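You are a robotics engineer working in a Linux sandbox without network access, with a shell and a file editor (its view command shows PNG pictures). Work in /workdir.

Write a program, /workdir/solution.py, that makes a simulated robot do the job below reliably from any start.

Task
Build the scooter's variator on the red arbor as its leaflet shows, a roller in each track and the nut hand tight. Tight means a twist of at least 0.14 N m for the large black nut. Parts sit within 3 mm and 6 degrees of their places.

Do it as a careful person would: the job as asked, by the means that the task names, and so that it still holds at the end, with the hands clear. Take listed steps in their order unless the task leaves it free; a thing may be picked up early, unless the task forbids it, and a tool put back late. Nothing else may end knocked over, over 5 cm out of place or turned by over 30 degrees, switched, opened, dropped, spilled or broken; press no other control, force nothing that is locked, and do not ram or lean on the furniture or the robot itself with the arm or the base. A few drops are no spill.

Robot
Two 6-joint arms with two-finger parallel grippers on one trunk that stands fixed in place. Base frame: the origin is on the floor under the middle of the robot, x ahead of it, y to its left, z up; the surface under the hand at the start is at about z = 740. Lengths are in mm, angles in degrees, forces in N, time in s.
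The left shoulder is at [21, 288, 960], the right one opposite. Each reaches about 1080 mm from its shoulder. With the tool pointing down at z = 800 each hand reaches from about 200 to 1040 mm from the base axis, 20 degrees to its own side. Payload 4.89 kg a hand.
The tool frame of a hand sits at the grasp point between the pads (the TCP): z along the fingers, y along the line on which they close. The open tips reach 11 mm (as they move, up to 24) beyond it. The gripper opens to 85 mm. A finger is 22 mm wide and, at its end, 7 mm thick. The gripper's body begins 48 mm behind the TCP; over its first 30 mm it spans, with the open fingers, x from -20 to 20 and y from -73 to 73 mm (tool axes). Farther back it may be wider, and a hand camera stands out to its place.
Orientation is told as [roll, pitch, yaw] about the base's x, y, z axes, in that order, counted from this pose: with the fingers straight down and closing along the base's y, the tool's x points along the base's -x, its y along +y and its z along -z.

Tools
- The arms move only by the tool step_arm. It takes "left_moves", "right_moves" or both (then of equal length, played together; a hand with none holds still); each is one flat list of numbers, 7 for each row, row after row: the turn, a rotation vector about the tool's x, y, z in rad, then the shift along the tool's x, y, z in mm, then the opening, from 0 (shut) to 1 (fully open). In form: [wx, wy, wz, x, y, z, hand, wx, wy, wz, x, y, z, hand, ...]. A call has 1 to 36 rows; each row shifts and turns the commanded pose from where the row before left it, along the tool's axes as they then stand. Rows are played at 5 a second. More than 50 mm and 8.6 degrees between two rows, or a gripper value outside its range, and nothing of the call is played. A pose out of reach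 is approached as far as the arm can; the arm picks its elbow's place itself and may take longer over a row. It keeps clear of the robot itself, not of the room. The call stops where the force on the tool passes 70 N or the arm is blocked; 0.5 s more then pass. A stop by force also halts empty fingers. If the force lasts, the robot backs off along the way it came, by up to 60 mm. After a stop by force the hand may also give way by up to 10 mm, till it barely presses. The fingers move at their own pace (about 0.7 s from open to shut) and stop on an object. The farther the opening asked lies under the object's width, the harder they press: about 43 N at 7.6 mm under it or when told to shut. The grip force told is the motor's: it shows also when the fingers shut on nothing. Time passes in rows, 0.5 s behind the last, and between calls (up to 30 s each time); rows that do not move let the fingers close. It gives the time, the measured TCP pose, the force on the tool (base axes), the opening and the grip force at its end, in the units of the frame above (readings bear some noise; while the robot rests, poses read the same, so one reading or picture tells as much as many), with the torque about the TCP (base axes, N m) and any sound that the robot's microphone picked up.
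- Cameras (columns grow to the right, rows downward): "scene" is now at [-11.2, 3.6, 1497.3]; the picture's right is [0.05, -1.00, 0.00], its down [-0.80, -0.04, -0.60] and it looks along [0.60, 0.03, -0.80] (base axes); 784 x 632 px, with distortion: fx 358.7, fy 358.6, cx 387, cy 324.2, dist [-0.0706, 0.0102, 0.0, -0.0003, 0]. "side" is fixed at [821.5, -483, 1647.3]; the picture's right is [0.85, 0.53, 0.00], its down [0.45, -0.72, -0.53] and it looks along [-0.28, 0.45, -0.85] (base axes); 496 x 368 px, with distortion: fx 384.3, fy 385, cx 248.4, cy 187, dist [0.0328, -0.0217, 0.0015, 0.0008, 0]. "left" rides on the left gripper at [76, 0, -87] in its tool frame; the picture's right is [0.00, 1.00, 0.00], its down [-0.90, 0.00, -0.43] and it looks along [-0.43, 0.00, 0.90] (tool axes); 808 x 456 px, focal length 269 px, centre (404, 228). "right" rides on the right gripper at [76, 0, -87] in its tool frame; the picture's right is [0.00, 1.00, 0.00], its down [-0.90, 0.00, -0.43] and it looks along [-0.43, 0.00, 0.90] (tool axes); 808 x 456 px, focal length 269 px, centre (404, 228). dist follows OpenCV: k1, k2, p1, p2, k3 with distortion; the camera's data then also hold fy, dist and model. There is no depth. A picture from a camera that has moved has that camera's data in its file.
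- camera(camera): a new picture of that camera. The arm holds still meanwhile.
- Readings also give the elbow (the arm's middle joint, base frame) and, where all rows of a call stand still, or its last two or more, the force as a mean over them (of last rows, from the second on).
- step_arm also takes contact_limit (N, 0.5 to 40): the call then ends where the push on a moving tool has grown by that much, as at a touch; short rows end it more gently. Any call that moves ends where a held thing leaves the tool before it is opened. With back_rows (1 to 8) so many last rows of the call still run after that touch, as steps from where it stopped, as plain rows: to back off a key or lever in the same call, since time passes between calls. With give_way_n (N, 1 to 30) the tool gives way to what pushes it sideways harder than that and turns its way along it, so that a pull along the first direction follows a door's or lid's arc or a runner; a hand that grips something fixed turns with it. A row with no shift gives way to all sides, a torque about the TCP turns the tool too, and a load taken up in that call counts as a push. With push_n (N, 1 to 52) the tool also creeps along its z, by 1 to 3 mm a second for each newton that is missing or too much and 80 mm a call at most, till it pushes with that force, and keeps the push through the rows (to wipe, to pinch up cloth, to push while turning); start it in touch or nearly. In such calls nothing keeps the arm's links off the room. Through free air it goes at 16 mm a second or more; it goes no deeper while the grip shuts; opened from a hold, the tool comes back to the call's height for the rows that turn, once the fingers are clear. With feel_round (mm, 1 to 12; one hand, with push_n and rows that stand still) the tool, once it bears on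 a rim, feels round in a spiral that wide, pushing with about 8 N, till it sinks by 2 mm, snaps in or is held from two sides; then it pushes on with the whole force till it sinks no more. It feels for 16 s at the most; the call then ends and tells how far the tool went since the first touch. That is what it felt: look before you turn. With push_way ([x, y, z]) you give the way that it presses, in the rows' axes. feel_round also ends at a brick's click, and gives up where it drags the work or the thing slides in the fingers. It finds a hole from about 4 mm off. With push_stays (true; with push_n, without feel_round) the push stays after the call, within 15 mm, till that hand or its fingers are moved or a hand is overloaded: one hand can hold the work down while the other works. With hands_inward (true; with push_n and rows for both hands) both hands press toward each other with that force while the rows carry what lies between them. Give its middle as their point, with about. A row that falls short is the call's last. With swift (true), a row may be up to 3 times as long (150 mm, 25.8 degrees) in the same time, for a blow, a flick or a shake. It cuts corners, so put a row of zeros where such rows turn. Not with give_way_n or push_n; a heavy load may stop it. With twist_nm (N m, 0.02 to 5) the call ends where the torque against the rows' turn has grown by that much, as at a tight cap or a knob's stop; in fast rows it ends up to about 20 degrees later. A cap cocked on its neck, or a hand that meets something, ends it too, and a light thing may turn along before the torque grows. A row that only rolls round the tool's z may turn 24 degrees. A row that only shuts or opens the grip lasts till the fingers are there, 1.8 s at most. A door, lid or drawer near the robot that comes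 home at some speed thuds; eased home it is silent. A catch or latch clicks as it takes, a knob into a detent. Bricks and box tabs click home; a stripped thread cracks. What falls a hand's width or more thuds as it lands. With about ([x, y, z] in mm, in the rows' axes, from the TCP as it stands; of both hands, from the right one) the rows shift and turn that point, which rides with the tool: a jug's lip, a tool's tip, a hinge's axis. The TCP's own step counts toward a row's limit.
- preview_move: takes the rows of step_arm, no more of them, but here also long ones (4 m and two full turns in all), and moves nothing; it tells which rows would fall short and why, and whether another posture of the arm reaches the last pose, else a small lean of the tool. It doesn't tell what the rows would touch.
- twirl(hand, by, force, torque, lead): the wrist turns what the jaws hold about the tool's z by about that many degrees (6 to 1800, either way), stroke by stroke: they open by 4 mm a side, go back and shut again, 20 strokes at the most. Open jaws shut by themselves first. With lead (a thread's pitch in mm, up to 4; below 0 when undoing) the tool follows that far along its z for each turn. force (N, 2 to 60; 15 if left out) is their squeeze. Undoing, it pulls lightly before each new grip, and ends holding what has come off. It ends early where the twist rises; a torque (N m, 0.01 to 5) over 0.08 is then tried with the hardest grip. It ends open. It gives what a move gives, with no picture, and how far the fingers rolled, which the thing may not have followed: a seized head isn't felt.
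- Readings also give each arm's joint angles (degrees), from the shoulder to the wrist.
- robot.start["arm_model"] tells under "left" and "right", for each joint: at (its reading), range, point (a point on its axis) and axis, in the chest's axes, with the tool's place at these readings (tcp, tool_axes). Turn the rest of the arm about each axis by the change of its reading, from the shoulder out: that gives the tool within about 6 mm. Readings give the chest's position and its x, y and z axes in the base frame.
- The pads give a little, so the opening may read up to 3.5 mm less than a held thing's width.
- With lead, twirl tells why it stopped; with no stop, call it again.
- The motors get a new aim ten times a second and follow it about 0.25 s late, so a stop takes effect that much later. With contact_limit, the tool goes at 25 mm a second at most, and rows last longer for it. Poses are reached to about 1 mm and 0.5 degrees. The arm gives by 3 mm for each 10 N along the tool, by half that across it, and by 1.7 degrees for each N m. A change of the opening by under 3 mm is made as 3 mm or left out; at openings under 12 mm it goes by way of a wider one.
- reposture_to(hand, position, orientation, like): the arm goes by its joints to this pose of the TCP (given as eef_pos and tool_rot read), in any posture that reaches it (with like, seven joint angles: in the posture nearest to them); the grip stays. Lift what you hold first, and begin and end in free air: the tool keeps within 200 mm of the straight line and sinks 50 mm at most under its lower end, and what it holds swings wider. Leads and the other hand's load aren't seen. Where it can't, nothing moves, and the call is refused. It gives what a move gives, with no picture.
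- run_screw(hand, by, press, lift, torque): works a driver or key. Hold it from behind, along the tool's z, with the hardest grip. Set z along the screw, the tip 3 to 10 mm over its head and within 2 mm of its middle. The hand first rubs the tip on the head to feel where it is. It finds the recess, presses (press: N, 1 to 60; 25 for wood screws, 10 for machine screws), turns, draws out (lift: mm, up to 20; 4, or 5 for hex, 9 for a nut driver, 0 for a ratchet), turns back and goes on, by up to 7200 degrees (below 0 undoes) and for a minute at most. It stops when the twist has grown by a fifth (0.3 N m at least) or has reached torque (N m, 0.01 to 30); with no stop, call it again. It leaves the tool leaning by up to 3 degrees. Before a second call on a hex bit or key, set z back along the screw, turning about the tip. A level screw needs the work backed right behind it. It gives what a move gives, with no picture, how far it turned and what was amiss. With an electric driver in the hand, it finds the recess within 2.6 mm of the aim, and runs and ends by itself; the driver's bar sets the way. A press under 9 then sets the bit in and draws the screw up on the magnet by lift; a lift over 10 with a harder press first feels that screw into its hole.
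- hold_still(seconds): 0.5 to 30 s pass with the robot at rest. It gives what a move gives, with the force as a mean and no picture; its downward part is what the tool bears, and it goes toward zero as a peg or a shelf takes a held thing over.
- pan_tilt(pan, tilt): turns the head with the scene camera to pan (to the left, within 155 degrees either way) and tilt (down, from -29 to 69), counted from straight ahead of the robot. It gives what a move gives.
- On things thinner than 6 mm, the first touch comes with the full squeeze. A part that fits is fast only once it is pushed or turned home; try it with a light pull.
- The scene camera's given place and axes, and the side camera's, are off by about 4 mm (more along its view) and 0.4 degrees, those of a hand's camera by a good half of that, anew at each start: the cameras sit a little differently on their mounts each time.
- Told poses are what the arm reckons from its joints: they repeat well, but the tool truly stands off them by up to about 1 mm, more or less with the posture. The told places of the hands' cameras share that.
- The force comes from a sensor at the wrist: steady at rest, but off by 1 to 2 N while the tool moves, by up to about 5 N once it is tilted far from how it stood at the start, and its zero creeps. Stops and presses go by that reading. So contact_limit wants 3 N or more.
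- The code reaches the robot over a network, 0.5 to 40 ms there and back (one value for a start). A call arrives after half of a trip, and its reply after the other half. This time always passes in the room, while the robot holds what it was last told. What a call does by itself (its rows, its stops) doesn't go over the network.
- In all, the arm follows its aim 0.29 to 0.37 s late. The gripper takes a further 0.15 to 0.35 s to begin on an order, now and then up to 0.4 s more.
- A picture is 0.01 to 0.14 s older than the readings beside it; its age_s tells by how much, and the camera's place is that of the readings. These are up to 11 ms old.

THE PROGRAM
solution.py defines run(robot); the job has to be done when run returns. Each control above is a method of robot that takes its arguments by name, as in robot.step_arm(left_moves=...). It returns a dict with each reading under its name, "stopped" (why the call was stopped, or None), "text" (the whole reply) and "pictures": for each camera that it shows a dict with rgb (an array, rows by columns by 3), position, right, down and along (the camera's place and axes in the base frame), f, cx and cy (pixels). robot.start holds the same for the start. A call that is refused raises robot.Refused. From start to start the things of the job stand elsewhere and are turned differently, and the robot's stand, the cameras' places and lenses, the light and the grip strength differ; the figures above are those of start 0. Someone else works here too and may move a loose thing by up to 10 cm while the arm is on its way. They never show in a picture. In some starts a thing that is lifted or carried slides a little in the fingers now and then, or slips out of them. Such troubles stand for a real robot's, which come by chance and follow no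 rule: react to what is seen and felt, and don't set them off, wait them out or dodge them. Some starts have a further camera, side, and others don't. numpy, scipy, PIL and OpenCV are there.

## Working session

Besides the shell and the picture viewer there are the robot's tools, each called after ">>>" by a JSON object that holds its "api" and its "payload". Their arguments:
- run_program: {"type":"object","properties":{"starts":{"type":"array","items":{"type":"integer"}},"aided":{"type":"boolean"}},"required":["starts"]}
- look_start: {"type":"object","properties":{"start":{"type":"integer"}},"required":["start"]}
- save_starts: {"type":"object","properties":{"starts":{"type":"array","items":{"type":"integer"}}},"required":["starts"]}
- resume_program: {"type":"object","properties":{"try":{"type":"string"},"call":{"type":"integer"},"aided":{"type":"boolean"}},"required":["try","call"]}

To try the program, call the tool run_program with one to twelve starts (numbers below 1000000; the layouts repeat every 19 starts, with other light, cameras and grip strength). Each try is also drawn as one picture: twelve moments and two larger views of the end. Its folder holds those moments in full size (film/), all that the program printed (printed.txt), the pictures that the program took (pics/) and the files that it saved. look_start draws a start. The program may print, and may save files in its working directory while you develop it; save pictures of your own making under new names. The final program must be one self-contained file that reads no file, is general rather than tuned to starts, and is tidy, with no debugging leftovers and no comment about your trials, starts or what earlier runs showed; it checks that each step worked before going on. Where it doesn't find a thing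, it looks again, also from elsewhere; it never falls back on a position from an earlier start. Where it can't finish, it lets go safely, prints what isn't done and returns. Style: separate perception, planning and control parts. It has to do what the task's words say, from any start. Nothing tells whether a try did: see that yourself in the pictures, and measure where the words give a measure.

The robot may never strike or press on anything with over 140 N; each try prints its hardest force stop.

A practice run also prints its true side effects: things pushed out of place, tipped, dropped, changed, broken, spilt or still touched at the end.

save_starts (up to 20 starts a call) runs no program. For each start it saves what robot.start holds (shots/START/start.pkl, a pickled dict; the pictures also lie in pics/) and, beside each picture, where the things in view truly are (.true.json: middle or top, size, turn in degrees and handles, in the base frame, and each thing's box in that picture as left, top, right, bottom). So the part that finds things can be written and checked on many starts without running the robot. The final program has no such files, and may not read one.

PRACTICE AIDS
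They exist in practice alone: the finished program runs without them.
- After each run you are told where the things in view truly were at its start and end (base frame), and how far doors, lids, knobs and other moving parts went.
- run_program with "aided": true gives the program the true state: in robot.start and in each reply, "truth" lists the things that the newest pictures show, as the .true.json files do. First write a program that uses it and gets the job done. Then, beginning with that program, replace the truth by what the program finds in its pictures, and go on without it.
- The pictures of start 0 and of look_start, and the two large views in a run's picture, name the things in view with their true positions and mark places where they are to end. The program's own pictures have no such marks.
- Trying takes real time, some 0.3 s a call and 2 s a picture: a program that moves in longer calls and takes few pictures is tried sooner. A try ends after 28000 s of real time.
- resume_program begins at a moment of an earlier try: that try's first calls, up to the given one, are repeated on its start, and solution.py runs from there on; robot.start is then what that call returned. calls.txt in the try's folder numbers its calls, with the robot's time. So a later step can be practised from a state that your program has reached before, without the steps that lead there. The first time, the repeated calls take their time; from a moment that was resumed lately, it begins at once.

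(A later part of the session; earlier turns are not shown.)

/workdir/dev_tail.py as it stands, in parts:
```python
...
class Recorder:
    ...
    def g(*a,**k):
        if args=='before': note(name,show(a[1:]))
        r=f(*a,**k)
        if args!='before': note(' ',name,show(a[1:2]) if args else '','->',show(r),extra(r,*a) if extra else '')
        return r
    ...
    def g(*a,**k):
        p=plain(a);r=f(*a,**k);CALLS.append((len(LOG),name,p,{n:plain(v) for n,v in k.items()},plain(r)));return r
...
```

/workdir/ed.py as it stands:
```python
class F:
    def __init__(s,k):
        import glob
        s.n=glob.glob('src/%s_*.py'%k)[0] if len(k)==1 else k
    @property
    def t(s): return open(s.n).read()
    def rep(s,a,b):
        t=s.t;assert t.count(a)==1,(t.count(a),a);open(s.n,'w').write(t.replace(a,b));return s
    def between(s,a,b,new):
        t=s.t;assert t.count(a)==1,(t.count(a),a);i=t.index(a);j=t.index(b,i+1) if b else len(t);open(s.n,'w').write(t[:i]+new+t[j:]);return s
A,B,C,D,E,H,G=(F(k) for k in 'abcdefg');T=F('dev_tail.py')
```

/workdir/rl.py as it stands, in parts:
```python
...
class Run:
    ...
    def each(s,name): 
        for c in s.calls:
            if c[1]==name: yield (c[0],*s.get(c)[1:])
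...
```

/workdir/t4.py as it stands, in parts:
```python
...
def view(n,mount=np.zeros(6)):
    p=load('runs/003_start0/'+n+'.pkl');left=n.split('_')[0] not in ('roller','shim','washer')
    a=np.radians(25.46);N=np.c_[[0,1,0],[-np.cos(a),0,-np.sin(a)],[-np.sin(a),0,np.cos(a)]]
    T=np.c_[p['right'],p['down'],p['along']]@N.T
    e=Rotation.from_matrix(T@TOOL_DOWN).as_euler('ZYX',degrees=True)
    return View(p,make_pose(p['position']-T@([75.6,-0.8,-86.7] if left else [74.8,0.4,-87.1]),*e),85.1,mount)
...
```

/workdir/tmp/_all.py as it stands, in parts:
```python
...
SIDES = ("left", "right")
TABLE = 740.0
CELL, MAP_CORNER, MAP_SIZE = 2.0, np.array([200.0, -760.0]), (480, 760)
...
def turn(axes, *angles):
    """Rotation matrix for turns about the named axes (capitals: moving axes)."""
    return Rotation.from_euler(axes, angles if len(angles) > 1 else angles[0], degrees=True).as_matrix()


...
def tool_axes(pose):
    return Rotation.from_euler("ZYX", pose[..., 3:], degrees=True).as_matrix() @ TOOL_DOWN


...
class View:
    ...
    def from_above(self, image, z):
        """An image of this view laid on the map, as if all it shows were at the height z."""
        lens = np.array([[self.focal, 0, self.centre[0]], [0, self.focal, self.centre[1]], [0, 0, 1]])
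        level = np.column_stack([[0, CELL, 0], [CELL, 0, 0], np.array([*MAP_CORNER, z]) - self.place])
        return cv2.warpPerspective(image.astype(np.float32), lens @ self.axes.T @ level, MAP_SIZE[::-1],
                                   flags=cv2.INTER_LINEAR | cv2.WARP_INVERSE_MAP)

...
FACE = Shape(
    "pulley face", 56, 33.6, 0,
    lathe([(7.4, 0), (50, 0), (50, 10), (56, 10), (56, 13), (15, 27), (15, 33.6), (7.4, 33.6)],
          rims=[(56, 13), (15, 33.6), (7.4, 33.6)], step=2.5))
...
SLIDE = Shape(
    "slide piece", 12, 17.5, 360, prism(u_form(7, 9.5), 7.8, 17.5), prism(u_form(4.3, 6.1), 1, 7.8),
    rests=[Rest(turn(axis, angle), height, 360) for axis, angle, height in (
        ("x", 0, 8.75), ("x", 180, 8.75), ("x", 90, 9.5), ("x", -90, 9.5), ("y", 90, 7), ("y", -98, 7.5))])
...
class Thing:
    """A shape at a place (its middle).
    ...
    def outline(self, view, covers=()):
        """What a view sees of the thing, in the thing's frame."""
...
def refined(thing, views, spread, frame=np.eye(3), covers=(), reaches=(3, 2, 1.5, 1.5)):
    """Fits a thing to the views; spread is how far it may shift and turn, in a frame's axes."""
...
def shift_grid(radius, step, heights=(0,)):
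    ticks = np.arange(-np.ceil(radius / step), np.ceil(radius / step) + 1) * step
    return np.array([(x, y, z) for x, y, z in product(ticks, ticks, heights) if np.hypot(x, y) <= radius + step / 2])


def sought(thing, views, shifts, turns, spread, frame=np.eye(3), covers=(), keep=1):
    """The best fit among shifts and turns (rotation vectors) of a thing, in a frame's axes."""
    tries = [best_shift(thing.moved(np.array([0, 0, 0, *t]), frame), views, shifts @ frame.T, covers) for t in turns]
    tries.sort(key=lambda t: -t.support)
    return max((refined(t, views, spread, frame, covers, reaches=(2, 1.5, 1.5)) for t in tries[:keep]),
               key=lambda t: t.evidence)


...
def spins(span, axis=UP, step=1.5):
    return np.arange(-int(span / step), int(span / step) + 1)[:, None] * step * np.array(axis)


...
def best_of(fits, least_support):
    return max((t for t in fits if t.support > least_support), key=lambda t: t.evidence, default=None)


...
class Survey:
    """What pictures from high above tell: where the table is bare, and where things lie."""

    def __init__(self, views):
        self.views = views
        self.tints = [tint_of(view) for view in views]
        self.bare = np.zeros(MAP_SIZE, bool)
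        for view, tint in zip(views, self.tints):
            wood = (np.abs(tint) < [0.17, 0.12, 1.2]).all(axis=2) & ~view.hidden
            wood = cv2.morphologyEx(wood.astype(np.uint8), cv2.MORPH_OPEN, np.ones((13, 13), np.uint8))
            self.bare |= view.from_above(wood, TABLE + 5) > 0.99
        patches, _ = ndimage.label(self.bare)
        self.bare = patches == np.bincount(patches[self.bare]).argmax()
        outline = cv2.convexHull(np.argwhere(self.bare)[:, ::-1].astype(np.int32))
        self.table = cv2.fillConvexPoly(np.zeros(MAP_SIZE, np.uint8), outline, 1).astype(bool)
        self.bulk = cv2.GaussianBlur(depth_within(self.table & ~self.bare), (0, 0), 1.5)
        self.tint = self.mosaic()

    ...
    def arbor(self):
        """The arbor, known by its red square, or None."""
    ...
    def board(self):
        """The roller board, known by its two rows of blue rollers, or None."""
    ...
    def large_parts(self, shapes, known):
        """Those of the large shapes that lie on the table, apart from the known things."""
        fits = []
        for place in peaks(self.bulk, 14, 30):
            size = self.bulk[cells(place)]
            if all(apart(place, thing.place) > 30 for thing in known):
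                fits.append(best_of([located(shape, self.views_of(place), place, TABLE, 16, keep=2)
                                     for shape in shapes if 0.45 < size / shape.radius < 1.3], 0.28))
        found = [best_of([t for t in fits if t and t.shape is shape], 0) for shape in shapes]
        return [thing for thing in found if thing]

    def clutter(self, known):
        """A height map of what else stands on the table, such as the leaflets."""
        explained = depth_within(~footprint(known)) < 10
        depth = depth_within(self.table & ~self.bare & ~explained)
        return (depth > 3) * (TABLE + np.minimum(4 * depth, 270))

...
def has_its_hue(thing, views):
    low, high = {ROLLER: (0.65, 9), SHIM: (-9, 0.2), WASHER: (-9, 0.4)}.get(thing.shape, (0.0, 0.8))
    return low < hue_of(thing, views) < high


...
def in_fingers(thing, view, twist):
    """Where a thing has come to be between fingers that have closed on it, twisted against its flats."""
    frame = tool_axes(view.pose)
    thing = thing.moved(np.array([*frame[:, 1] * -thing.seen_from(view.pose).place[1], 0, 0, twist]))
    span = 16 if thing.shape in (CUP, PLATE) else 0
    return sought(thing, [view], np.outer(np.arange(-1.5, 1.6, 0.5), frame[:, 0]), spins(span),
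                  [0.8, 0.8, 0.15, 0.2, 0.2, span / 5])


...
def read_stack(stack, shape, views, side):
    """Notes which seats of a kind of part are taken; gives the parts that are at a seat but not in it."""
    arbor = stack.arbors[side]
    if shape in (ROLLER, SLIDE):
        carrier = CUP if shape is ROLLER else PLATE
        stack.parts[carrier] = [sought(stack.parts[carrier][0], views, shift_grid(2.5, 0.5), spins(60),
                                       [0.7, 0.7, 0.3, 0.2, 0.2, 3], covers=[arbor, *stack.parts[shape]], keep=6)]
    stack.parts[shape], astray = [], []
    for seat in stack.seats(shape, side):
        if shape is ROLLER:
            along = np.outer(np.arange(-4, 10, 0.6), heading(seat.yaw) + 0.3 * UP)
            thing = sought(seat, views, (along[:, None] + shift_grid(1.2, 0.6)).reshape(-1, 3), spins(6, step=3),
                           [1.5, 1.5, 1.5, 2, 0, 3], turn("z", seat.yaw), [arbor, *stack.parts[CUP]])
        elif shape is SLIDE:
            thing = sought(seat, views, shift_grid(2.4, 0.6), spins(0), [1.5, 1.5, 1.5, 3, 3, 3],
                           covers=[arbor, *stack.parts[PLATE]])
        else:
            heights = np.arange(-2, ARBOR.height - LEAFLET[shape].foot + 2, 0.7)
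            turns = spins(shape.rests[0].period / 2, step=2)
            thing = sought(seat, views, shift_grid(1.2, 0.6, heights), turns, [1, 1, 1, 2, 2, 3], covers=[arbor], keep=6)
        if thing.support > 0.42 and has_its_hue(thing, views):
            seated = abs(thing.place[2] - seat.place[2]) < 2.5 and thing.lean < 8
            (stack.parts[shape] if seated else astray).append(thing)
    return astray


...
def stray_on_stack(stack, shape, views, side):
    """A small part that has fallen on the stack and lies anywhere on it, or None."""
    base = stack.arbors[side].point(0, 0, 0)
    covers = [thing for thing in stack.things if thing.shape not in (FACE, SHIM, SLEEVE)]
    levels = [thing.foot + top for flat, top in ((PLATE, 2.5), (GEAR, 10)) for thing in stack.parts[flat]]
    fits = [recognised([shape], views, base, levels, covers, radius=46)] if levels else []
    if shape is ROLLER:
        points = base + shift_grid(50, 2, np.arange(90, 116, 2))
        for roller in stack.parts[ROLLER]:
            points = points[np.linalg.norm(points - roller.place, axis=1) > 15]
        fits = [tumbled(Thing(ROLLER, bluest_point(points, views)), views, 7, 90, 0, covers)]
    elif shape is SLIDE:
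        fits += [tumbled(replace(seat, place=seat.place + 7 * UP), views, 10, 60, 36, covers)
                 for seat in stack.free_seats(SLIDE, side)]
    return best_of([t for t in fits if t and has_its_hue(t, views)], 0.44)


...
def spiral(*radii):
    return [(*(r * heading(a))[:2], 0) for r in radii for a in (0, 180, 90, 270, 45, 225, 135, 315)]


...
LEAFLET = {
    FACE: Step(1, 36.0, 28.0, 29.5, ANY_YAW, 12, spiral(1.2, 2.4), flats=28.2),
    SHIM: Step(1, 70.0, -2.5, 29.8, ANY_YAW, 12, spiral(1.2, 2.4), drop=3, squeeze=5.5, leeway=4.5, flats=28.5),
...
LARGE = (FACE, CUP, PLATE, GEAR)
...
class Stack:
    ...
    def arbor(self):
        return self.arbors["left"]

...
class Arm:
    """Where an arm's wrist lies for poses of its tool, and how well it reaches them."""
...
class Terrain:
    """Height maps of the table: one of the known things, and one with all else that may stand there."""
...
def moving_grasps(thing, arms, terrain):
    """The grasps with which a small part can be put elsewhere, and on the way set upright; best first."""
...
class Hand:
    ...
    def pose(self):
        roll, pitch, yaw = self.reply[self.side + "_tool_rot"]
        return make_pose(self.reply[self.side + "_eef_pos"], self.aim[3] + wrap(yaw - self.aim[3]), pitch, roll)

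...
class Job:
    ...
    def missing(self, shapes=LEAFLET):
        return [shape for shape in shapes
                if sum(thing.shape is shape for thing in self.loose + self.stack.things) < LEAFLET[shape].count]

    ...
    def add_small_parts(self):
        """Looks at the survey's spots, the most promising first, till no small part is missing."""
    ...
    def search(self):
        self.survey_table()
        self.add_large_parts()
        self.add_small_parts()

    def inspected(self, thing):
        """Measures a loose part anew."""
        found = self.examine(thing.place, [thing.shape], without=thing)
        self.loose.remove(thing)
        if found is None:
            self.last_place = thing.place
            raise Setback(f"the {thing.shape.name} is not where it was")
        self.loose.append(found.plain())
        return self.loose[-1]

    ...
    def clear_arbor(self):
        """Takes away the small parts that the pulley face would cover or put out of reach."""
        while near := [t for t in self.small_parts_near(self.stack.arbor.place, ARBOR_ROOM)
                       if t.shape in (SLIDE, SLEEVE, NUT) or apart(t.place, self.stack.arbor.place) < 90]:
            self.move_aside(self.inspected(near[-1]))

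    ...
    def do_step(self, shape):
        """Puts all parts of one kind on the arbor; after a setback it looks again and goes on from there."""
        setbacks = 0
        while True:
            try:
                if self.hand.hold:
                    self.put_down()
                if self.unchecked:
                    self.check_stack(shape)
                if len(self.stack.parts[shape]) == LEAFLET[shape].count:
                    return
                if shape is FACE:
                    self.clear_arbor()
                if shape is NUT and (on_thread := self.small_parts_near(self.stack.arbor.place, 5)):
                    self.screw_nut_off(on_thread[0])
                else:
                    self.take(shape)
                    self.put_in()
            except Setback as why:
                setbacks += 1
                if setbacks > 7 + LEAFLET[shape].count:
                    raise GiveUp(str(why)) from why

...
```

```bash
cd /workdir && cat > sl.py <<'EOF'
import sys,glob,re,numpy as np
n=0
for d in sorted(sum((glob.glob('runs/%s*'%a) for a in sys.argv[1:]),[])):
    last=None
    for l in open(d+'/trace.txt'):
        m=re.search(r'~.{9}\[(.*?)\] y(-?\d+) t(\d+)',l)
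        if 'in_fingers' in l: last=m and np.array(eval(m.group(1)));name=l.split('<')[1].split()[0];n+=1
        if 'check_hold' in l and m and last is not None:
            e=np.array(eval(m.group(1)));s=float(l.split('[')[1].split()[0])
            if name!='roller' and s>1 or abs(e[2]-last[2])>1.5 and s<3 or (int(m.group(3))>3 and name!='roller'): print(d[5:],l.strip()[:150],last)
        if 'left the tool' in l: print(d[5:],name,l[:40])
print(n,'carries')
EOF
python sl.py 019 022 023
```

```text
019_start0 face #216   STOP stopped in row 6 (right hand
019_start0 #243   check_hold  -> [2.4 0.3] <shim [593.0, -7.7, 891.2] y9.8 l0.4 s0.69 ~pper shim[2.0, 1.3, -2.8] y-83 t3> [-0.2  0.1 -0.8]
019_start0 cup #308   STOP stopped in row 1 (left hand)
019_start0 #439   check_hold  -> [2.2 18.0] <roller [619.7, 6.4, 854.3] y26.8 l1.1 s0.45 ~er weight[0.7, 0.4, -1.7] y11 t91> [-1.  -0.2 -0.1]
019_start0 #604   check_hold  -> [2.5 3.0] <roller [592.6, 24.0, 854.0] y87.8 l0.1 s0.64 ~er weight[-0.4, 3.0, -4.0] y75 t90> [ 0.7  0.7 -2. ]
019_start0 #700   check_hold  -> [1.6 13.0] <piece [612.5, 28.5, 869.6] y58.3 l13.2 s0.53 ~ide piece[-0.5, -0.5, 0.6] y59 t0> [-0.3  0.5 -0.5]
019_start0 washer #841   STOP stopped in row 6 (right hand
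019_start0 washer #965   STOP stopped in row 3 (right hand
019_start13 cup #288   STOP stopped in row 14 (left hand
019_start13 #385   check_hold  -> [2.1 18.5] <roller [654.0, -19.8, 853.6] y34.1 l1.9 s0.60 ~er weight[2.0, 0.2, -2.4] y32 t91> [ 1.4 -1.2 -0.7]
019_start13 #416   check_hold  -> [2.6 15.3] <roller [654.6, -20.7, 853.9] y33.8 l1.6 s0.72 ~er weight[1.6, 0.3, -2.1] y29 t90> [ 0.8 -0.5 -0.5]
019_start13 #529   check_hold  -> [2.3 3.2] <roller [657.2, -50.3, 853.8] y-25.2 l0.7 s0.54 ~er weight[2.2, -0.3, -2.2] y-27 t90> [ 0.8 -0.6  0.3]
022_start0 face #212   STOP stopped in row 2 (right hand
022_start0 #305   check_hold  -> [0.4 0.0] <shim [590.9, -8.2, 891.3] y149.8 l0.2 s0.58 ~pper shim[-0.1, 0.8, -1.7] y-83 t4> [-0.2  0.4 -0.8]
022_start0 #691   check_hold  -> [0.1 0.0] <piece [614.6, -45.4, 868.8] y-59.0 l0.2 s0.40 ~ide piece[-0.4, 0.6, -0.2] y-59 t5> [-1.   0.3 -0.8]
022_start1 face #187   STOP stopped in row 2 (right hand
022_start13 shim #184   STOP stopped in row 3 (right hand
022_start13 shim #203   STOP stopped in row 3 (right hand
022_start13 shim #222   STOP stopped in row 3 (right hand
022_start13 shim #241   STOP stopped in row 8 (right hand
022_start13 shim #258   STOP stopped in row 3 (right hand
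022_start13 shim #280   STOP stopped in row 5 (right hand
022_start13 shim #300   STOP stopped in row 3 (right hand
022_start13 shim #321   STOP stopped in row 6 (right hand
022_start13 shim #340   STOP stopped in row 4 (right hand
022_start13 shim #357   STOP stopped in row 2 (right hand
022_start13 shim #463   STOP stopped in row 12 (right han
022_start13 shim #482   STOP stopped in row 13 (right han
022_start3 #252   check_hold  -> [0.1 0.0] <sleeve [598.9, -45.7, 904.4] y176.8 l0.2 s0.71 ~ve sleeve[-0.1, 0.3, -0.6] y138 t179> [ 0.3 -0.3 -0.2]
023_start11 face #189   STOP stopped in row 5 (left hand)
023_start11 #812   check_hold  -> [2.6 0.2] <washer [666.6, -17.6, 890.0] y156.6 l0.3 s0.67 ~ld washer[0.6, 1.4, -2.0] y-130 t0> [-0.4  0.1 -1.5]
023_start9 #524   check_hold  -> [1.3 0.4] <plate [606.6, 14.1, 896.7] y62.3 l0.6 s0.63 ~amp plate[0.6, -0.9, -0.3] y152 t0> [-0.2 -0.4 -0.2]
312 carries
```

```bash
cd /workdir && python - <<'EOF'
from ed import *
D.between('        self.bare = np.zeros(MAP_SIZE, bool)\n','        patches, _ =','''        woods = [cv2.morphologyEx(((np.abs(tint) < [0.17, 0.12, 1.2]).all(axis=2) & ~view.hidden).astype(np.uint8),
                                  cv2.MORPH_OPEN, np.ones((13, 13), np.uint8)) for view, tint in zip(views, self.tints)]
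        filled = [~np.any([view.from_above(wood, z) > 0.99 for view, wood in zip(views, woods)], axis=0)
                  for z in TABLE + np.arange(5, 150, 10)]
        self.hull = 10 * np.logical_and.accumulate(filled).sum(axis=0)
        self.bare = ~filled[0]
''')
D.rep("return (depth > 3) * (TABLE + np.minimum(4 * depth, 270))","return (depth > 3) * (TABLE + np.clip(4 * depth, self.hull, 270))")
D.rep('''    """What pictures from high above tell: where the table is bare, and where things lie."""''','''    """What pictures from high above tell: where the table is bare, where things lie and how high they may be."""''')
D.rep('''    return best_of([t for t in fits if t and has_its_hue(t, views)], 0.44)''','''    return best_of([t for t in fits if t and has_its_hue(t, views)
                    and all(np.linalg.norm(t.place - other.place) > 13 for other in stack.parts[shape])], 0.44)''')
D.rep("thing = sought(seat, views, shift_grid(2.4, 0.6), spins(0),","thing = sought(seat, views, shift_grid(3.6, 0.6), spins(4, step=4),")
D.rep('''    frame = tool_axes(view.pose)
    steady = refined(thing, [view], [0.3, 0.3, 0.3, 0.1, 0.1, 0.1], frame, reaches=(1.5, 1.5))
''','''    if len(thing.outline(view)) < 30:
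        return thing
    frame = tool_axes(view.pose)
    steady = refined(thing, [view], [0.3, 0.3, 0.3, 0.1, 0.1, 0.1], frame, reaches=(1.5, 1.5))
''')
E.rep("spiral(1.2, 2.4), flats=28.2),","spiral(1.2, 2.4), squeeze=10, flats=28.2),")
G.rep('''                if shape is FACE:
                    self.clear_arbor()
''','''                if shape is FACE:
                    self.take_stock()
                    self.clear_arbor()
''')
G.rep('''        self.add_small_parts()
        if self.missing():
            self.search()
        for shape''','''        for shape''')
G.rep('''    def inspected(self, thing):''','''    def take_stock(self):
        """Finds all the parts before any is covered by the stack."""
        if self.surveys == 1:
            self.add_small_parts()
            if self.missing():
                self.search()

    def inspected(self, thing):''')
EOF
python - <<'EOF'
from rl import *
import collections
L=collections.defaultdict(list)
for run in('023_start8','023_start9'):
    R=Run(run)
    for n,(t,v,v0),k,res in R.each('still_in_fingers'): L[t.shape.name].append(len(t.outline(v)))
print(dict(L))
ims=[]
for run in('023_start14','023_start7'):
    R=Run(run)
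    n,a,k,res=next(R.each('Survey'));t0=time.time()
    S=Survey(a[0]);ar=S.arbor();b=S.board();kn=[ar,b,*S.large_parts(LARGE,[ar,b])];print(time.time()-t0)
    c=S.clutter(kn)
    ims.append(np.hstack([cv2.applyColorMap(np.clip(x*1.7,0,255).astype(np.uint8),cv2.COLORMAP_JET)[::-1,::-1][:400,150:] for x in(S.hull*(c>0),np.maximum(c-TABLE,0))]))
cv2.imwrite('tmp/a.png',np.vstack(ims))
arms=[Arm(R.start,s) for s in SIDES]
t=Thing(SLIDE,np.array([576,27.7,759.2]),turn('z',-90));t0=time.time()
print([(g.side,g.pose.round().tolist(),round(g.width),round(g.cost,1)) for g in moving_grasps(t,arms,Terrain(kn,c))[:4]],time.time()-t0)
EOF
```

```text
{'pulley face': [147, 149], 'copper shim': [119, 117], 'drive sleeve': [82, 84], 'roller cup': [284, 293], 'roller': [16, 16, 16, 16, 18, 21, 16, 16, 18, 16, 16, 16], 'ramp plate': [305, 313], 'slide piece': [62, 123, 70, 125, 65, 122], 'starter gear': [220, 214], 'gold washer': [98, 99], 'nut': [77, 77]}
12.426288604736328
11.21375584602356
[('left', [571.0, 33.0, 779.0, -45.0, -20.0, 0.0], 23, np.float64(7.5)), ('right', [571.0, 33.0, 779.0, -45.0, -20.0, 0.0], 23, np.float64(8.5)), ('left', [569.0, 35.0, 778.0, -45.0, -20.0, 0.0], 23, np.float64(8.6)), ('left', [571.0, 33.0, 779.0, -45.0, -20.0, 0.0], 23, np.float64(8.7))] 0.516237735748291
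```

View /workdir/tmp/a.png

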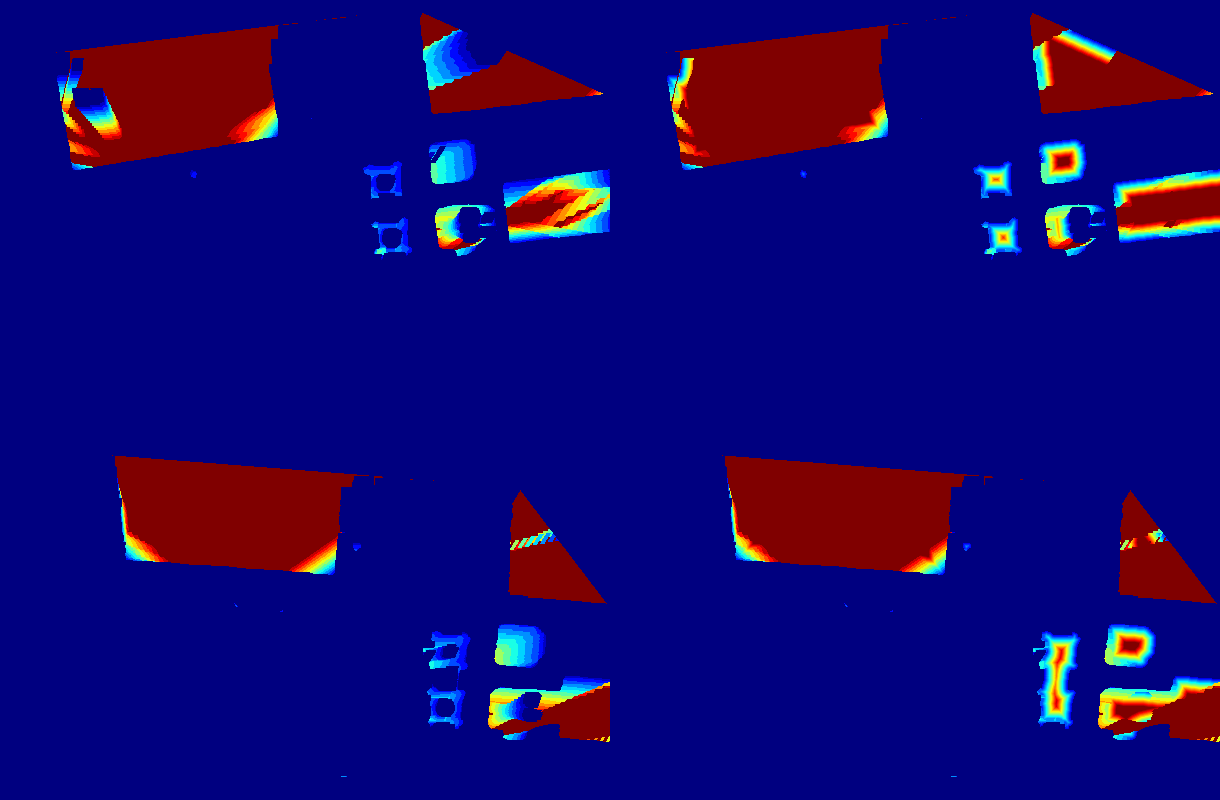

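>>> {"api": "run_program", "payload": {"starts": [7,10,12,14,15,16,17,18], "aided": true}}

```text
start 7: the program ran to its end; ended at 1595 s after 861 calls; force stops 0; side effects: none; picture: runs/024_start7/film.png
truly, at the start (base frame, mm): vaned pulley face middle [430.0, 72.0, 757.0], turned -50.0 degrees; ribbed roller cup middle [526.0, 415.0, 760.0], turned 86.0 degrees; notched ramp plate middle [731.0, 112.0, 746.0], turned 150.0 degrees; starter gear middle [688.0, 312.0, 745.0], turned -5.0 degrees; wide copper shim middle [730.0, -184.0, 760.0], turned -94.0 degrees; steel drive sleeve middle [413.0, -230.0, 755.0], turned 70.0 degrees; gold washer middle [722.0, -287.0, 760.0], turned -94.0 degrees; blue roller weight middle [553.0, -175.0, 759.0], turned -4.0 degrees; blue roller weight middle [547.0, -245.0, 759.0], turned -4.0 degrees; blue roller weight middle [542.0, -315.0, 759.0], turned -4.0 degrees; blue roller weight middle [603.0, -179.0, 759.0], turned -4.0 degrees; blue roller weight middle [597.0, -249.0, 759.0], turned -4.0 degrees; blue roller weight middle [592.0, -319.0, 759.0], turned -4.0 degrees; cream slide piece middle [576.0, 27.0, 759.0], turned -90.0 degrees; cream slide piece middle [731.0, -108.0, 749.0], turned 103.0 degrees; cream slide piece middle [744.0, -16.0, 749.0], turned 133.0 degrees
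truly, at the end (base frame, mm): vaned pulley face middle [599.0, 2.0, 793.0], turned -47.0 degrees; ribbed roller cup middle [600.0, 2.0, 831.0], turned 25.0 degrees; notched ramp plate middle [599.0, 2.0, 847.0], turned 144.0 degrees; starter gear middle [598.0, 3.0, 858.0], turned -34.0 degrees; wide copper shim middle [599.0, 2.0, 810.0], turned -98.0 degrees; steel drive sleeve middle [599.0, 2.0, 826.0], turned 82.0 degrees; gold washer middle [598.0, 2.0, 864.0], turned -85.0 degrees; blue roller weight middle [626.0, 15.0, 831.0], turned 25.0 degrees; blue roller weight middle [597.0, -27.0, 831.0], turned -95.0 degrees; blue roller weight middle [602.0, 31.0, 831.0], turned 85.0 degrees; blue roller weight middle [573.0, -10.0, 831.0], turned -155.0 degrees; blue roller weight middle [623.0, -15.0, 831.0], turned -35.0 degrees; blue roller weight middle [576.0, 18.0, 831.0], turned 145.0 degrees; cream slide piece middle [617.0, -36.0, 846.0], turned -66.0 degrees; cream slide piece middle [557.0, 6.0, 846.0], turned 175.0 degrees; cream slide piece middle [625.0, 37.0, 846.0], turned 55.0 degrees
The variator is built and its nut is hand tight.
calls 861 real 1940 cpu 149 {'ste': 1372, 'cam': 128, 'twi': 268} setbacks 1

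start 10: the program ran to its end; ended at 1710 s after 812 calls; force stops 0; side effects: none; picture: runs/024_start10/film.png
truly, at the start (base frame, mm): vaned pulley face middle [737.0, 57.0, 757.0], turned 114.0 degrees; ribbed roller cup middle [469.0, 366.0, 760.0], turned 67.0 degrees; notched ramp plate middle [399.0, 106.0, 746.0], turned 22.0 degrees; starter gear middle [811.0, 319.0, 745.0], turned 135.0 degrees; wide copper shim middle [753.0, -131.0, 760.0], turned -87.0 degrees; steel drive sleeve middle [902.0, -204.0, 755.0], turned 61.0 degrees; gold washer middle [759.0, -233.0, 760.0], turned -87.0 degrees; blue roller weight middle [576.0, -146.0, 759.0], turned 3.0 degrees; blue roller weight middle [580.0, -216.0, 759.0], turned 3.0 degrees; blue roller weight middle [584.0, -286.0, 759.0], turned 3.0 degrees; blue roller weight middle [626.0, -143.0, 759.0], turned 3.0 degrees; blue roller weight middle [630.0, -213.0, 759.0], turned 3.0 degrees; blue roller weight middle [634.0, -283.0, 759.0], turned 3.0 degrees; cream slide piece middle [836.0, -212.0, 749.0], turned 177.0 degrees; cream slide piece middle [411.0, -26.0, 749.0], turned -133.0 degrees; cream slide piece middle [726.0, -282.0, 759.0], turned 169.0 degrees
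truly, at the end (base frame, mm): vaned pulley face middle [617.0, 22.0, 793.0], turned 90.0 degrees; ribbed roller cup middle [617.0, 21.0, 831.0], turned 37.0 degrees; notched ramp plate middle [617.0, 22.0, 847.0], turned 38.0 degrees; starter gear middle [617.0, 22.0, 858.0], turned 113.0 degrees; wide copper shim middle [616.0, 22.0, 810.0], turned -52.0 degrees; steel drive sleeve middle [617.0, 22.0, 826.0], turned 13.0 degrees; gold washer middle [617.0, 21.0, 864.0], turned -45.0 degrees; blue roller weight middle [643.0, 9.0, 831.0], turned -23.0 degrees; blue roller weight middle [620.0, -8.0, 831.0], turned -83.0 degrees; blue roller weight middle [613.0, 50.0, 831.0], turned 97.0 degrees; blue roller weight middle [594.0, 4.0, 831.0], turned -143.0 degrees; blue roller weight middle [640.0, 38.0, 831.0], turned 37.0 degrees; blue roller weight middle [590.0, 32.0, 831.0], turned 157.0 degrees; cream slide piece middle [633.0, 61.0, 846.0], turned 67.0 degrees; cream slide piece middle [574.0, 16.0, 846.0], turned -172.0 degrees; cream slide piece middle [643.0, -12.0, 846.0], turned -53.0 degrees
The variator is built and its nut is hand tight.
calls 812 real 2195 cpu 305 {'ste': 1480, 'cam': 122, 'twi': 251} setbacks 0

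start 12: the program ran to its end; ended at 1363 s after 737 calls; force stops 0; side effects: none; picture: runs/024_start12/film.png
truly, at the start (base frame, mm): vaned pulley face middle [501.0, 129.0, 757.0], turned 132.0 degrees; ribbed roller cup middle [634.0, 450.0, 760.0], turned 96.0 degrees; notched ramp plate middle [782.0, 237.0, 746.0], turned 20.0 degrees; starter gear middle [651.0, 237.0, 745.0], turned 13.0 degrees; wide copper shim middle [774.0, -69.0, 760.0], turned -92.0 degrees; steel drive sleeve middle [801.0, 132.0, 755.0], turned 50.0 degrees; gold washer middle [770.0, -172.0, 760.0], turned -92.0 degrees; blue roller weight middle [596.0, -68.0, 759.0], turned -2.0 degrees; blue roller weight middle [594.0, -138.0, 759.0], turned -2.0 degrees; blue roller weight middle [592.0, -208.0, 759.0], turned -2.0 degrees; blue roller weight middle [646.0, -70.0, 759.0], turned -2.0 degrees; blue roller weight middle [644.0, -140.0, 759.0], turned -2.0 degrees; blue roller weight middle [642.0, -210.0, 759.0], turned -2.0 degrees; cream slide piece middle [893.0, -202.0, 749.0], turned 16.0 degrees; cream slide piece middle [482.0, -198.0, 749.0], turned 107.0 degrees; cream slide piece middle [791.0, 72.0, 749.0], turned 89.0 degrees
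truly, at the end (base frame, mm): vaned pulley face middle [683.0, 92.0, 793.0], turned 144.0 degrees; ribbed roller cup middle [683.0, 92.0, 831.0], turned 28.0 degrees; notched ramp plate middle [683.0, 91.0, 847.0], turned 28.0 degrees; starter gear middle [683.0, 91.0, 858.0], turned 4.0 degrees; wide copper shim middle [683.0, 92.0, 810.0], turned -81.0 degrees; steel drive sleeve middle [682.0, 91.0, 826.0], turned 55.0 degrees; gold washer middle [683.0, 92.0, 864.0], turned 2.0 degrees; blue roller weight middle [658.0, 107.0, 831.0], turned 148.0 degrees; blue roller weight middle [681.0, 63.0, 831.0], turned -92.0 degrees; blue roller weight middle [683.0, 121.0, 831.0], turned 88.0 degrees; blue roller weight middle [707.0, 76.0, 831.0], turned -32.0 degrees; blue roller weight middle [657.0, 79.0, 831.0], turned -152.0 degrees; blue roller weight middle [709.0, 105.0, 831.0], turned 28.0 degrees; cream slide piece middle [706.0, 128.0, 846.0], turned 59.0 degrees; cream slide piece middle [703.0, 53.0, 846.0], turned -62.0 degrees; cream slide piece middle [640.0, 93.0, 846.0], turned 178.0 degrees
The variator is built and its nut is hand tight.
calls 737 real 1687 cpu 71 {'ste': 1226, 'cam': 114, 'twi': 255} setbacks 0

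start 14: the program ran to its end; ended at 1775 s after 1049 calls; force stops 0; side effects: none; picture: runs/024_start14/film.png
truly, at the start (base frame, mm): vaned pulley face middle [490.0, 132.0, 757.0], turned 77.0 degrees; ribbed roller cup middle [830.0, 436.0, 760.0], turned 16.0 degrees; notched ramp plate middle [742.0, 261.0, 746.0], turned -100.0 degrees; starter gear middle [604.0, 253.0, 745.0], turned 111.0 degrees; wide copper shim middle [797.0, -33.0, 760.0], turned -83.0 degrees; steel drive sleeve middle [560.0, -171.0, 755.0], turned 112.0 degrees; gold washer middle [809.0, -135.0, 760.0], turned -83.0 degrees; blue roller weight middle [621.0, -60.0, 759.0], turned 7.0 degrees; blue roller weight middle [630.0, -129.0, 759.0], turned 7.0 degrees; blue roller weight middle [638.0, -199.0, 759.0], turned 7.0 degrees; blue roller weight middle [671.0, -54.0, 759.0], turned 7.0 degrees; blue roller weight middle [679.0, -123.0, 759.0], turned 7.0 degrees; blue roller weight middle [688.0, -192.0, 759.0], turned 7.0 degrees; cream slide piece middle [709.0, 251.0, 750.0], turned -41.0 degrees; cream slide piece middle [746.0, 16.0, 749.0], turned 160.0 degrees; cream slide piece middle [913.0, -162.0, 749.0], turned -163.0 degrees
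truly, at the end (base frame, mm): vaned pulley face middle [652.0, 110.0, 793.0], turned 100.0 degrees; ribbed roller cup middle [652.0, 111.0, 831.0], turned 36.0 degrees; notched ramp plate middle [651.0, 110.0, 847.0], turned -84.0 degrees; starter gear middle [651.0, 111.0, 858.0], turned 105.0 degrees; wide copper shim middle [652.0, 111.0, 810.0], turned -88.0 degrees; steel drive sleeve middle [652.0, 111.0, 826.0], turned 40.0 degrees; gold washer middle [651.0, 110.0, 864.0], turned -76.0 degrees; blue roller weight middle [625.0, 122.0, 831.0], turned 156.0 degrees; blue roller weight middle [655.0, 82.0, 831.0], turned -84.0 degrees; blue roller weight middle [648.0, 140.0, 831.0], turned 96.0 degrees; blue roller weight middle [678.0, 99.0, 831.0], turned -24.0 degrees; blue roller weight middle [629.0, 94.0, 831.0], turned -144.0 degrees; blue roller weight middle [675.0, 129.0, 831.0], turned 36.0 degrees; cream slide piece middle [677.0, 76.0, 846.0], turned -54.0 degrees; cream slide piece middle [609.0, 106.0, 845.0], turned -174.0 degrees; cream slide piece middle [669.0, 150.0, 846.0], turned 66.0 degrees
The variator is built and its nut is hand tight.
calls 1049 real 2118 cpu 92 {'ste': 1612, 'cam': 150, 'twi': 243} setbacks 5

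start 15: the program ran to its end; ended at 1565 s after 1097 calls; force stops 2, the hardest at 79 N; side effects: none; picture: runs/024_start15/film.png
truly, at the start (base frame, mm): vaned pulley face middle [612.0, 269.0, 757.0], turned -108.0 degrees; ribbed roller cup middle [455.0, 387.0, 760.0], turned 101.0 degrees; notched ramp plate middle [772.0, 257.0, 746.0], turned -86.0 degrees; starter gear middle [643.0, 412.0, 745.0], turned -167.0 degrees; wide copper shim middle [758.0, -50.0, 760.0], turned -88.0 degrees; steel drive sleeve middle [742.0, 133.0, 755.0], turned 46.0 degrees; gold washer middle [762.0, -153.0, 760.0], turned -88.0 degrees; blue roller weight middle [581.0, -61.0, 759.0], turned 2.0 degrees; blue roller weight middle [583.0, -131.0, 759.0], turned 2.0 degrees; blue roller weight middle [585.0, -201.0, 759.0], turned 2.0 degrees; blue roller weight middle [631.0, -59.0, 759.0], turned 2.0 degrees; blue roller weight middle [633.0, -129.0, 759.0], turned 2.0 degrees; blue roller weight middle [635.0, -199.0, 759.0], turned 2.0 degrees; cream slide piece middle [658.0, 123.0, 759.0], turned -145.0 degrees; cream slide piece middle [496.0, -256.0, 749.0], turned -162.0 degrees; cream slide piece middle [932.0, -178.0, 749.0], turned -38.0 degrees
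truly, at the end (base frame, mm): vaned pulley face middle [627.0, 85.0, 793.0], turned -134.0 degrees; ribbed roller cup middle [626.0, 85.0, 831.0], turned 37.0 degrees; notched ramp plate middle [772.0, 257.0, 746.0], turned -86.0 degrees; starter gear middle [643.0, 412.0, 745.0], turned -167.0 degrees; wide copper shim middle [626.0, 85.0, 811.0], turned -89.0 degrees; steel drive sleeve middle [626.0, 85.0, 826.0], turned 46.0 degrees; gold washer middle [762.0, -153.0, 760.0], turned -88.0 degrees; blue roller weight middle [599.0, 96.0, 831.0], turned 157.0 degrees; blue roller weight middle [602.0, 68.0, 831.0], turned -143.0 degrees; blue roller weight middle [594.0, 0.0, 747.0], turned -120.0 degrees; blue roller weight middle [652.0, 73.0, 831.0], turned -23.0 degrees; blue roller weight middle [628.0, 56.0, 831.0], turned 97.0 degrees; blue roller weight middle [649.0, 101.0, 831.0], turned 37.0 degrees; cream slide piece middle [498.0, 198.0, 749.0], turned -15.0 degrees; cream slide piece middle [496.0, -256.0, 749.0], turned -162.0 degrees; cream slide piece middle [932.0, -178.0, 749.0], turned -38.0 degrees
Stopped: the right arm did not get there
While clearing up: the right arm did not get there
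Not done: roller, ramp plate, slide piece, starter gear, gold washer, nut, tightening the nut
calls 1097 real 1729 cpu 95 {'ste': 1441, 'cam': 176} setbacks 18

start 16: the program ran to its end; ended at 1351 s after 781 calls; force stops 0; side effects: none; picture: runs/024_start16/film.png
truly, at the start (base frame, mm): vaned pulley face middle [498.0, 125.0, 757.0], turned -108.0 degrees; ribbed roller cup middle [528.0, 353.0, 760.0], turned 42.0 degrees; notched ramp plate middle [669.0, 135.0, 746.0], turned 10.0 degrees; starter gear middle [731.0, 337.0, 745.0], turned -178.0 degrees; wide copper shim middle [733.0, -187.0, 760.0], turned -89.0 degrees; steel drive sleeve middle [746.0, -102.0, 755.0], turned 78.0 degrees; gold washer middle [734.0, -290.0, 760.0], turned -89.0 degrees; blue roller weight middle [555.0, -194.0, 759.0], turned 1.0 degrees; blue roller weight middle [556.0, -264.0, 759.0], turned 1.0 degrees; blue roller weight middle [557.0, -334.0, 759.0], turned 1.0 degrees; blue roller weight middle [605.0, -194.0, 759.0], turned 1.0 degrees; blue roller weight middle [606.0, -264.0, 759.0], turned 1.0 degrees; blue roller weight middle [607.0, -334.0, 759.0], turned 1.0 degrees; cream slide piece middle [433.0, -23.0, 749.0], turned 71.0 degrees; cream slide piece middle [759.0, 50.0, 749.0], turned 86.0 degrees; cream slide piece middle [733.0, -3.0, 749.0], turned 6.0 degrees
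truly, at the end (base frame, mm): vaned pulley face middle [604.0, -29.0, 793.0], turned -98.0 degrees; ribbed roller cup middle [605.0, -29.0, 831.0], turned 32.0 degrees; notched ramp plate middle [604.0, -29.0, 847.0], turned 32.0 degrees; starter gear middle [604.0, -29.0, 858.0], turned 150.0 degrees; wide copper shim middle [604.0, -29.0, 810.0], turned -53.0 degrees; steel drive sleeve middle [604.0, -29.0, 826.0], turned 86.0 degrees; gold washer middle [604.0, -29.0, 864.0], turned -93.0 degrees; blue roller weight middle [580.0, -44.0, 831.0], turned -148.0 degrees; blue roller weight middle [579.0, -16.0, 831.0], turned 152.0 degrees; blue roller weight middle [606.0, -58.0, 831.0], turned -88.0 degrees; blue roller weight middle [630.0, -14.0, 831.0], turned 32.0 degrees; blue roller weight middle [631.0, -42.0, 831.0], turned -28.0 degrees; blue roller weight middle [604.0, 0.0, 831.0], turned 92.0 degrees; cream slide piece middle [562.0, -31.0, 846.0], turned -178.0 degrees; cream slide piece middle [627.0, -65.0, 846.0], turned -58.0 degrees; cream slide piece middle [625.0, 9.0, 846.0], turned 62.0 degrees
The variator is built and its nut is hand tight.
calls 781 real 1671 cpu 72 {'ste': 1238, 'cam': 117, 'twi': 220} setbacks 1

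start 17: the program ran to its end; ended at 1335 s after 745 calls; force stops 0; side effects: none; picture: runs/024_start17/film.png
truly, at the start (base frame, mm): vaned pulley face middle [437.0, -1.0, 757.0], turned 40.0 degrees; ribbed roller cup middle [582.0, 325.0, 760.0], turned -125.0 degrees; notched ramp plate middle [767.0, -36.0, 746.0], turned -93.0 degrees; starter gear middle [780.0, 291.0, 745.0], turned -127.0 degrees; wide copper shim middle [793.0, -159.0, 760.0], turned -85.0 degrees; steel drive sleeve middle [756.0, 180.0, 755.0], turned 62.0 degrees; gold washer middle [802.0, -262.0, 760.0], turned -85.0 degrees; blue roller weight middle [616.0, -180.0, 759.0], turned 5.0 degrees; blue roller weight middle [623.0, -249.0, 759.0], turned 5.0 degrees; blue roller weight middle [629.0, -319.0, 759.0], turned 5.0 degrees; blue roller weight middle [666.0, -175.0, 759.0], turned 5.0 degrees; blue roller weight middle [672.0, -245.0, 759.0], turned 5.0 degrees; blue roller weight middle [679.0, -315.0, 759.0], turned 5.0 degrees; cream slide piece middle [923.0, -301.0, 749.0], turned -121.0 degrees; cream slide piece middle [618.0, -6.0, 759.0], turned -124.0 degrees; cream slide piece middle [531.0, -293.0, 749.0], turned -166.0 degrees
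truly, at the end (base frame, mm): vaned pulley face middle [645.0, -19.0, 793.0], turned 46.0 degrees; ribbed roller cup middle [646.0, -19.0, 831.0], turned 157.0 degrees; notched ramp plate middle [645.0, -18.0, 847.0], turned -83.0 degrees; starter gear middle [646.0, -19.0, 858.0], turned -158.0 degrees; wide copper shim middle [645.0, -19.0, 810.0], turned -44.0 degrees; steel drive sleeve middle [646.0, -19.0, 826.0], turned 45.0 degrees; gold washer middle [646.0, -18.0, 864.0], turned -40.0 degrees; blue roller weight middle [623.0, -36.0, 831.0], turned -143.0 degrees; blue roller weight middle [619.0, -7.0, 831.0], turned 157.0 degrees; blue roller weight middle [643.0, 10.0, 831.0], turned 98.0 degrees; blue roller weight middle [669.0, -1.0, 831.0], turned 37.0 degrees; blue roller weight middle [672.0, -30.0, 831.0], turned -23.0 degrees; blue roller weight middle [650.0, -47.0, 831.0], turned -83.0 degrees; cream slide piece middle [663.0, 22.0, 846.0], turned 67.0 degrees; cream slide piece middle [671.0, -53.0, 846.0], turned -53.0 degrees; cream slide piece middle [603.0, -24.0, 846.0], turned -172.0 degrees
The variator is built and its nut is hand tight.
calls 745 real 1647 cpu 70 {'ste': 1210, 'cam': 106, 'twi': 241} setbacks 0

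start 18: the program ran to its end; ended at 2158 s after 954 calls; force stops 0; side effects: none; picture: runs/024_start18/film.png
truly, at the start (base frame, mm): vaned pulley face middle [663.0, 195.0, 757.0], turned 95.0 degrees; ribbed roller cup middle [605.0, 459.0, 760.0], turned -89.0 degrees; notched ramp plate middle [775.0, 422.0, 746.0], turned -2.0 degrees; starter gear middle [454.0, 268.0, 745.0], turned 17.0 degrees; wide copper shim middle [794.0, -83.0, 760.0], turned -85.0 degrees; steel drive sleeve middle [804.0, 1.0, 755.0], turned 51.0 degrees; gold washer middle [802.0, -186.0, 760.0], turned -85.0 degrees; blue roller weight middle [617.0, -102.0, 759.0], turned 5.0 degrees; blue roller weight middle [623.0, -172.0, 759.0], turned 5.0 degrees; blue roller weight middle [628.0, -242.0, 759.0], turned 5.0 degrees; blue roller weight middle [667.0, -98.0, 759.0], turned 5.0 degrees; blue roller weight middle [673.0, -168.0, 759.0], turned 5.0 degrees; blue roller weight middle [678.0, -238.0, 759.0], turned 5.0 degrees; cream slide piece middle [824.0, 77.0, 749.0], turned 14.0 degrees; cream slide piece middle [806.0, -145.0, 759.0], turned -62.0 degrees; cream slide piece middle [572.0, -253.0, 749.0], turned 104.0 degrees
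truly, at the end (base frame, mm): vaned pulley face middle [663.0, 60.0, 793.0], turned 96.0 degrees; ribbed roller cup middle [663.0, 60.0, 831.0], turned -87.0 degrees; notched ramp plate middle [663.0, 59.0, 847.0], turned -88.0 degrees; starter gear middle [662.0, 60.0, 858.0], turned -2.0 degrees; wide copper shim middle [663.0, 60.0, 810.0], turned -84.0 degrees; steel drive sleeve middle [663.0, 60.0, 826.0], turned 48.0 degrees; gold washer middle [662.0, 60.0, 864.0], turned -80.0 degrees; blue roller weight middle [665.0, 31.0, 831.0], turned -87.0 degrees; blue roller weight middle [687.0, 76.0, 831.0], turned 33.0 degrees; blue roller weight middle [662.0, 89.0, 831.0], turned 93.0 degrees; blue roller weight middle [639.0, 45.0, 831.0], turned -147.0 degrees; blue roller weight middle [689.0, 46.0, 831.0], turned -27.0 degrees; blue roller weight middle [638.0, 72.0, 831.0], turned 153.0 degrees; cream slide piece middle [683.0, 98.0, 846.0], turned 62.0 degrees; cream slide piece middle [686.0, 23.0, 846.0], turned -57.0 degrees; cream slide piece middle [620.0, 57.0, 846.0], turned -178.0 degrees
The variator is built and its nut is hand tight.
calls 954 real 2811 cpu 604 {'ste': 1784, 'cam': 139, 'twi': 238} setbacks 0
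```

```bash
cd /workdir; ls; wc -l src/*; grep -n "SETBACK\|STOP" runs/024_start15/trace.txt | head -50
```

```text
ba.py
dev.py
dev_tail.py
devlib.py
e1.py
ed.py
exp2.py
exp_arm.py
explore_head.py
lg.py
mk.sh
mon.sh
mont.py
mv.py
pics
rl.py
runs
shots
show.py
sl.py
solution.py
src
start0
t1.py
t10.py
t11.py
t12.py
t13.py
t14.py
t15.py
t16.py
t17.py
t18.py
t19.py
t2.py
t20.py
t21.py
t22.py
t3.py
t4.py
t5.py
t6.py
t7.py
t8.py
t9.py
tmp
x_ring.py
  104 src/a_head.py
  211 src/b_views.py
  440 src/c_shapes.py
  268 src/d_survey.py
  351 src/e_plan.py
  130 src/f_hand.py
  446 src/g_job.py
 1950 total
36:#260   STOP stopped in row 3 (left hand): the held thing left the tool; the commanded pose is now the measured one
37:#261 SETBACK the pulley face has slipped
74:#432   STOP stopped in row 2 (left hand): the held thing left the tool; the commanded pose is now the measured one
75:#433   STOP stopped in row 2 (left hand): the held thing left the tool; the commanded pose is now the measured one
76:#433 SETBACK the roller cup has slipped
83:#491   STOP stopped in row 5 (left hand): the held thing left the tool; the commanded pose is now the measured one
84:#492 SETBACK the roller cup has slipped
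143:#760   STOP stopped in row 12 (right hand): the held thing left the tool; the commanded pose is now the measured one
144:#761 SETBACK the roller has slipped
149:#822 SETBACK the right arm did not get there
151:#823 SETBACK the right arm did not get there
153:#867   STOP stopped in row 4 (right hand): the force on the tool passed its limit at 79 N (the readings are from after the
154:#867 SETBACK the right arm did not get there
156:#911   STOP stopped in row 5 (right hand): the force on the tool passed its limit at 70 N (the readings are from after the
157:#911 SETBACK the right arm did not get there
159:#955 SETBACK the right arm did not get there
161:#957 SETBACK the right arm did not get there
163:#1004 SETBACK the right arm did not get there
165:#1005 SETBACK the right arm did not get there
167:#1006 SETBACK the right arm did not get there
169:#1007 SETBACK the right arm did not get there
171:#1051 SETBACK the right arm did not get there
173:#1053 SETBACK the right arm did not get there
175:#1096 SETBACK the right arm did not get there
176:#1097 SETBACK the right arm did not get there
```

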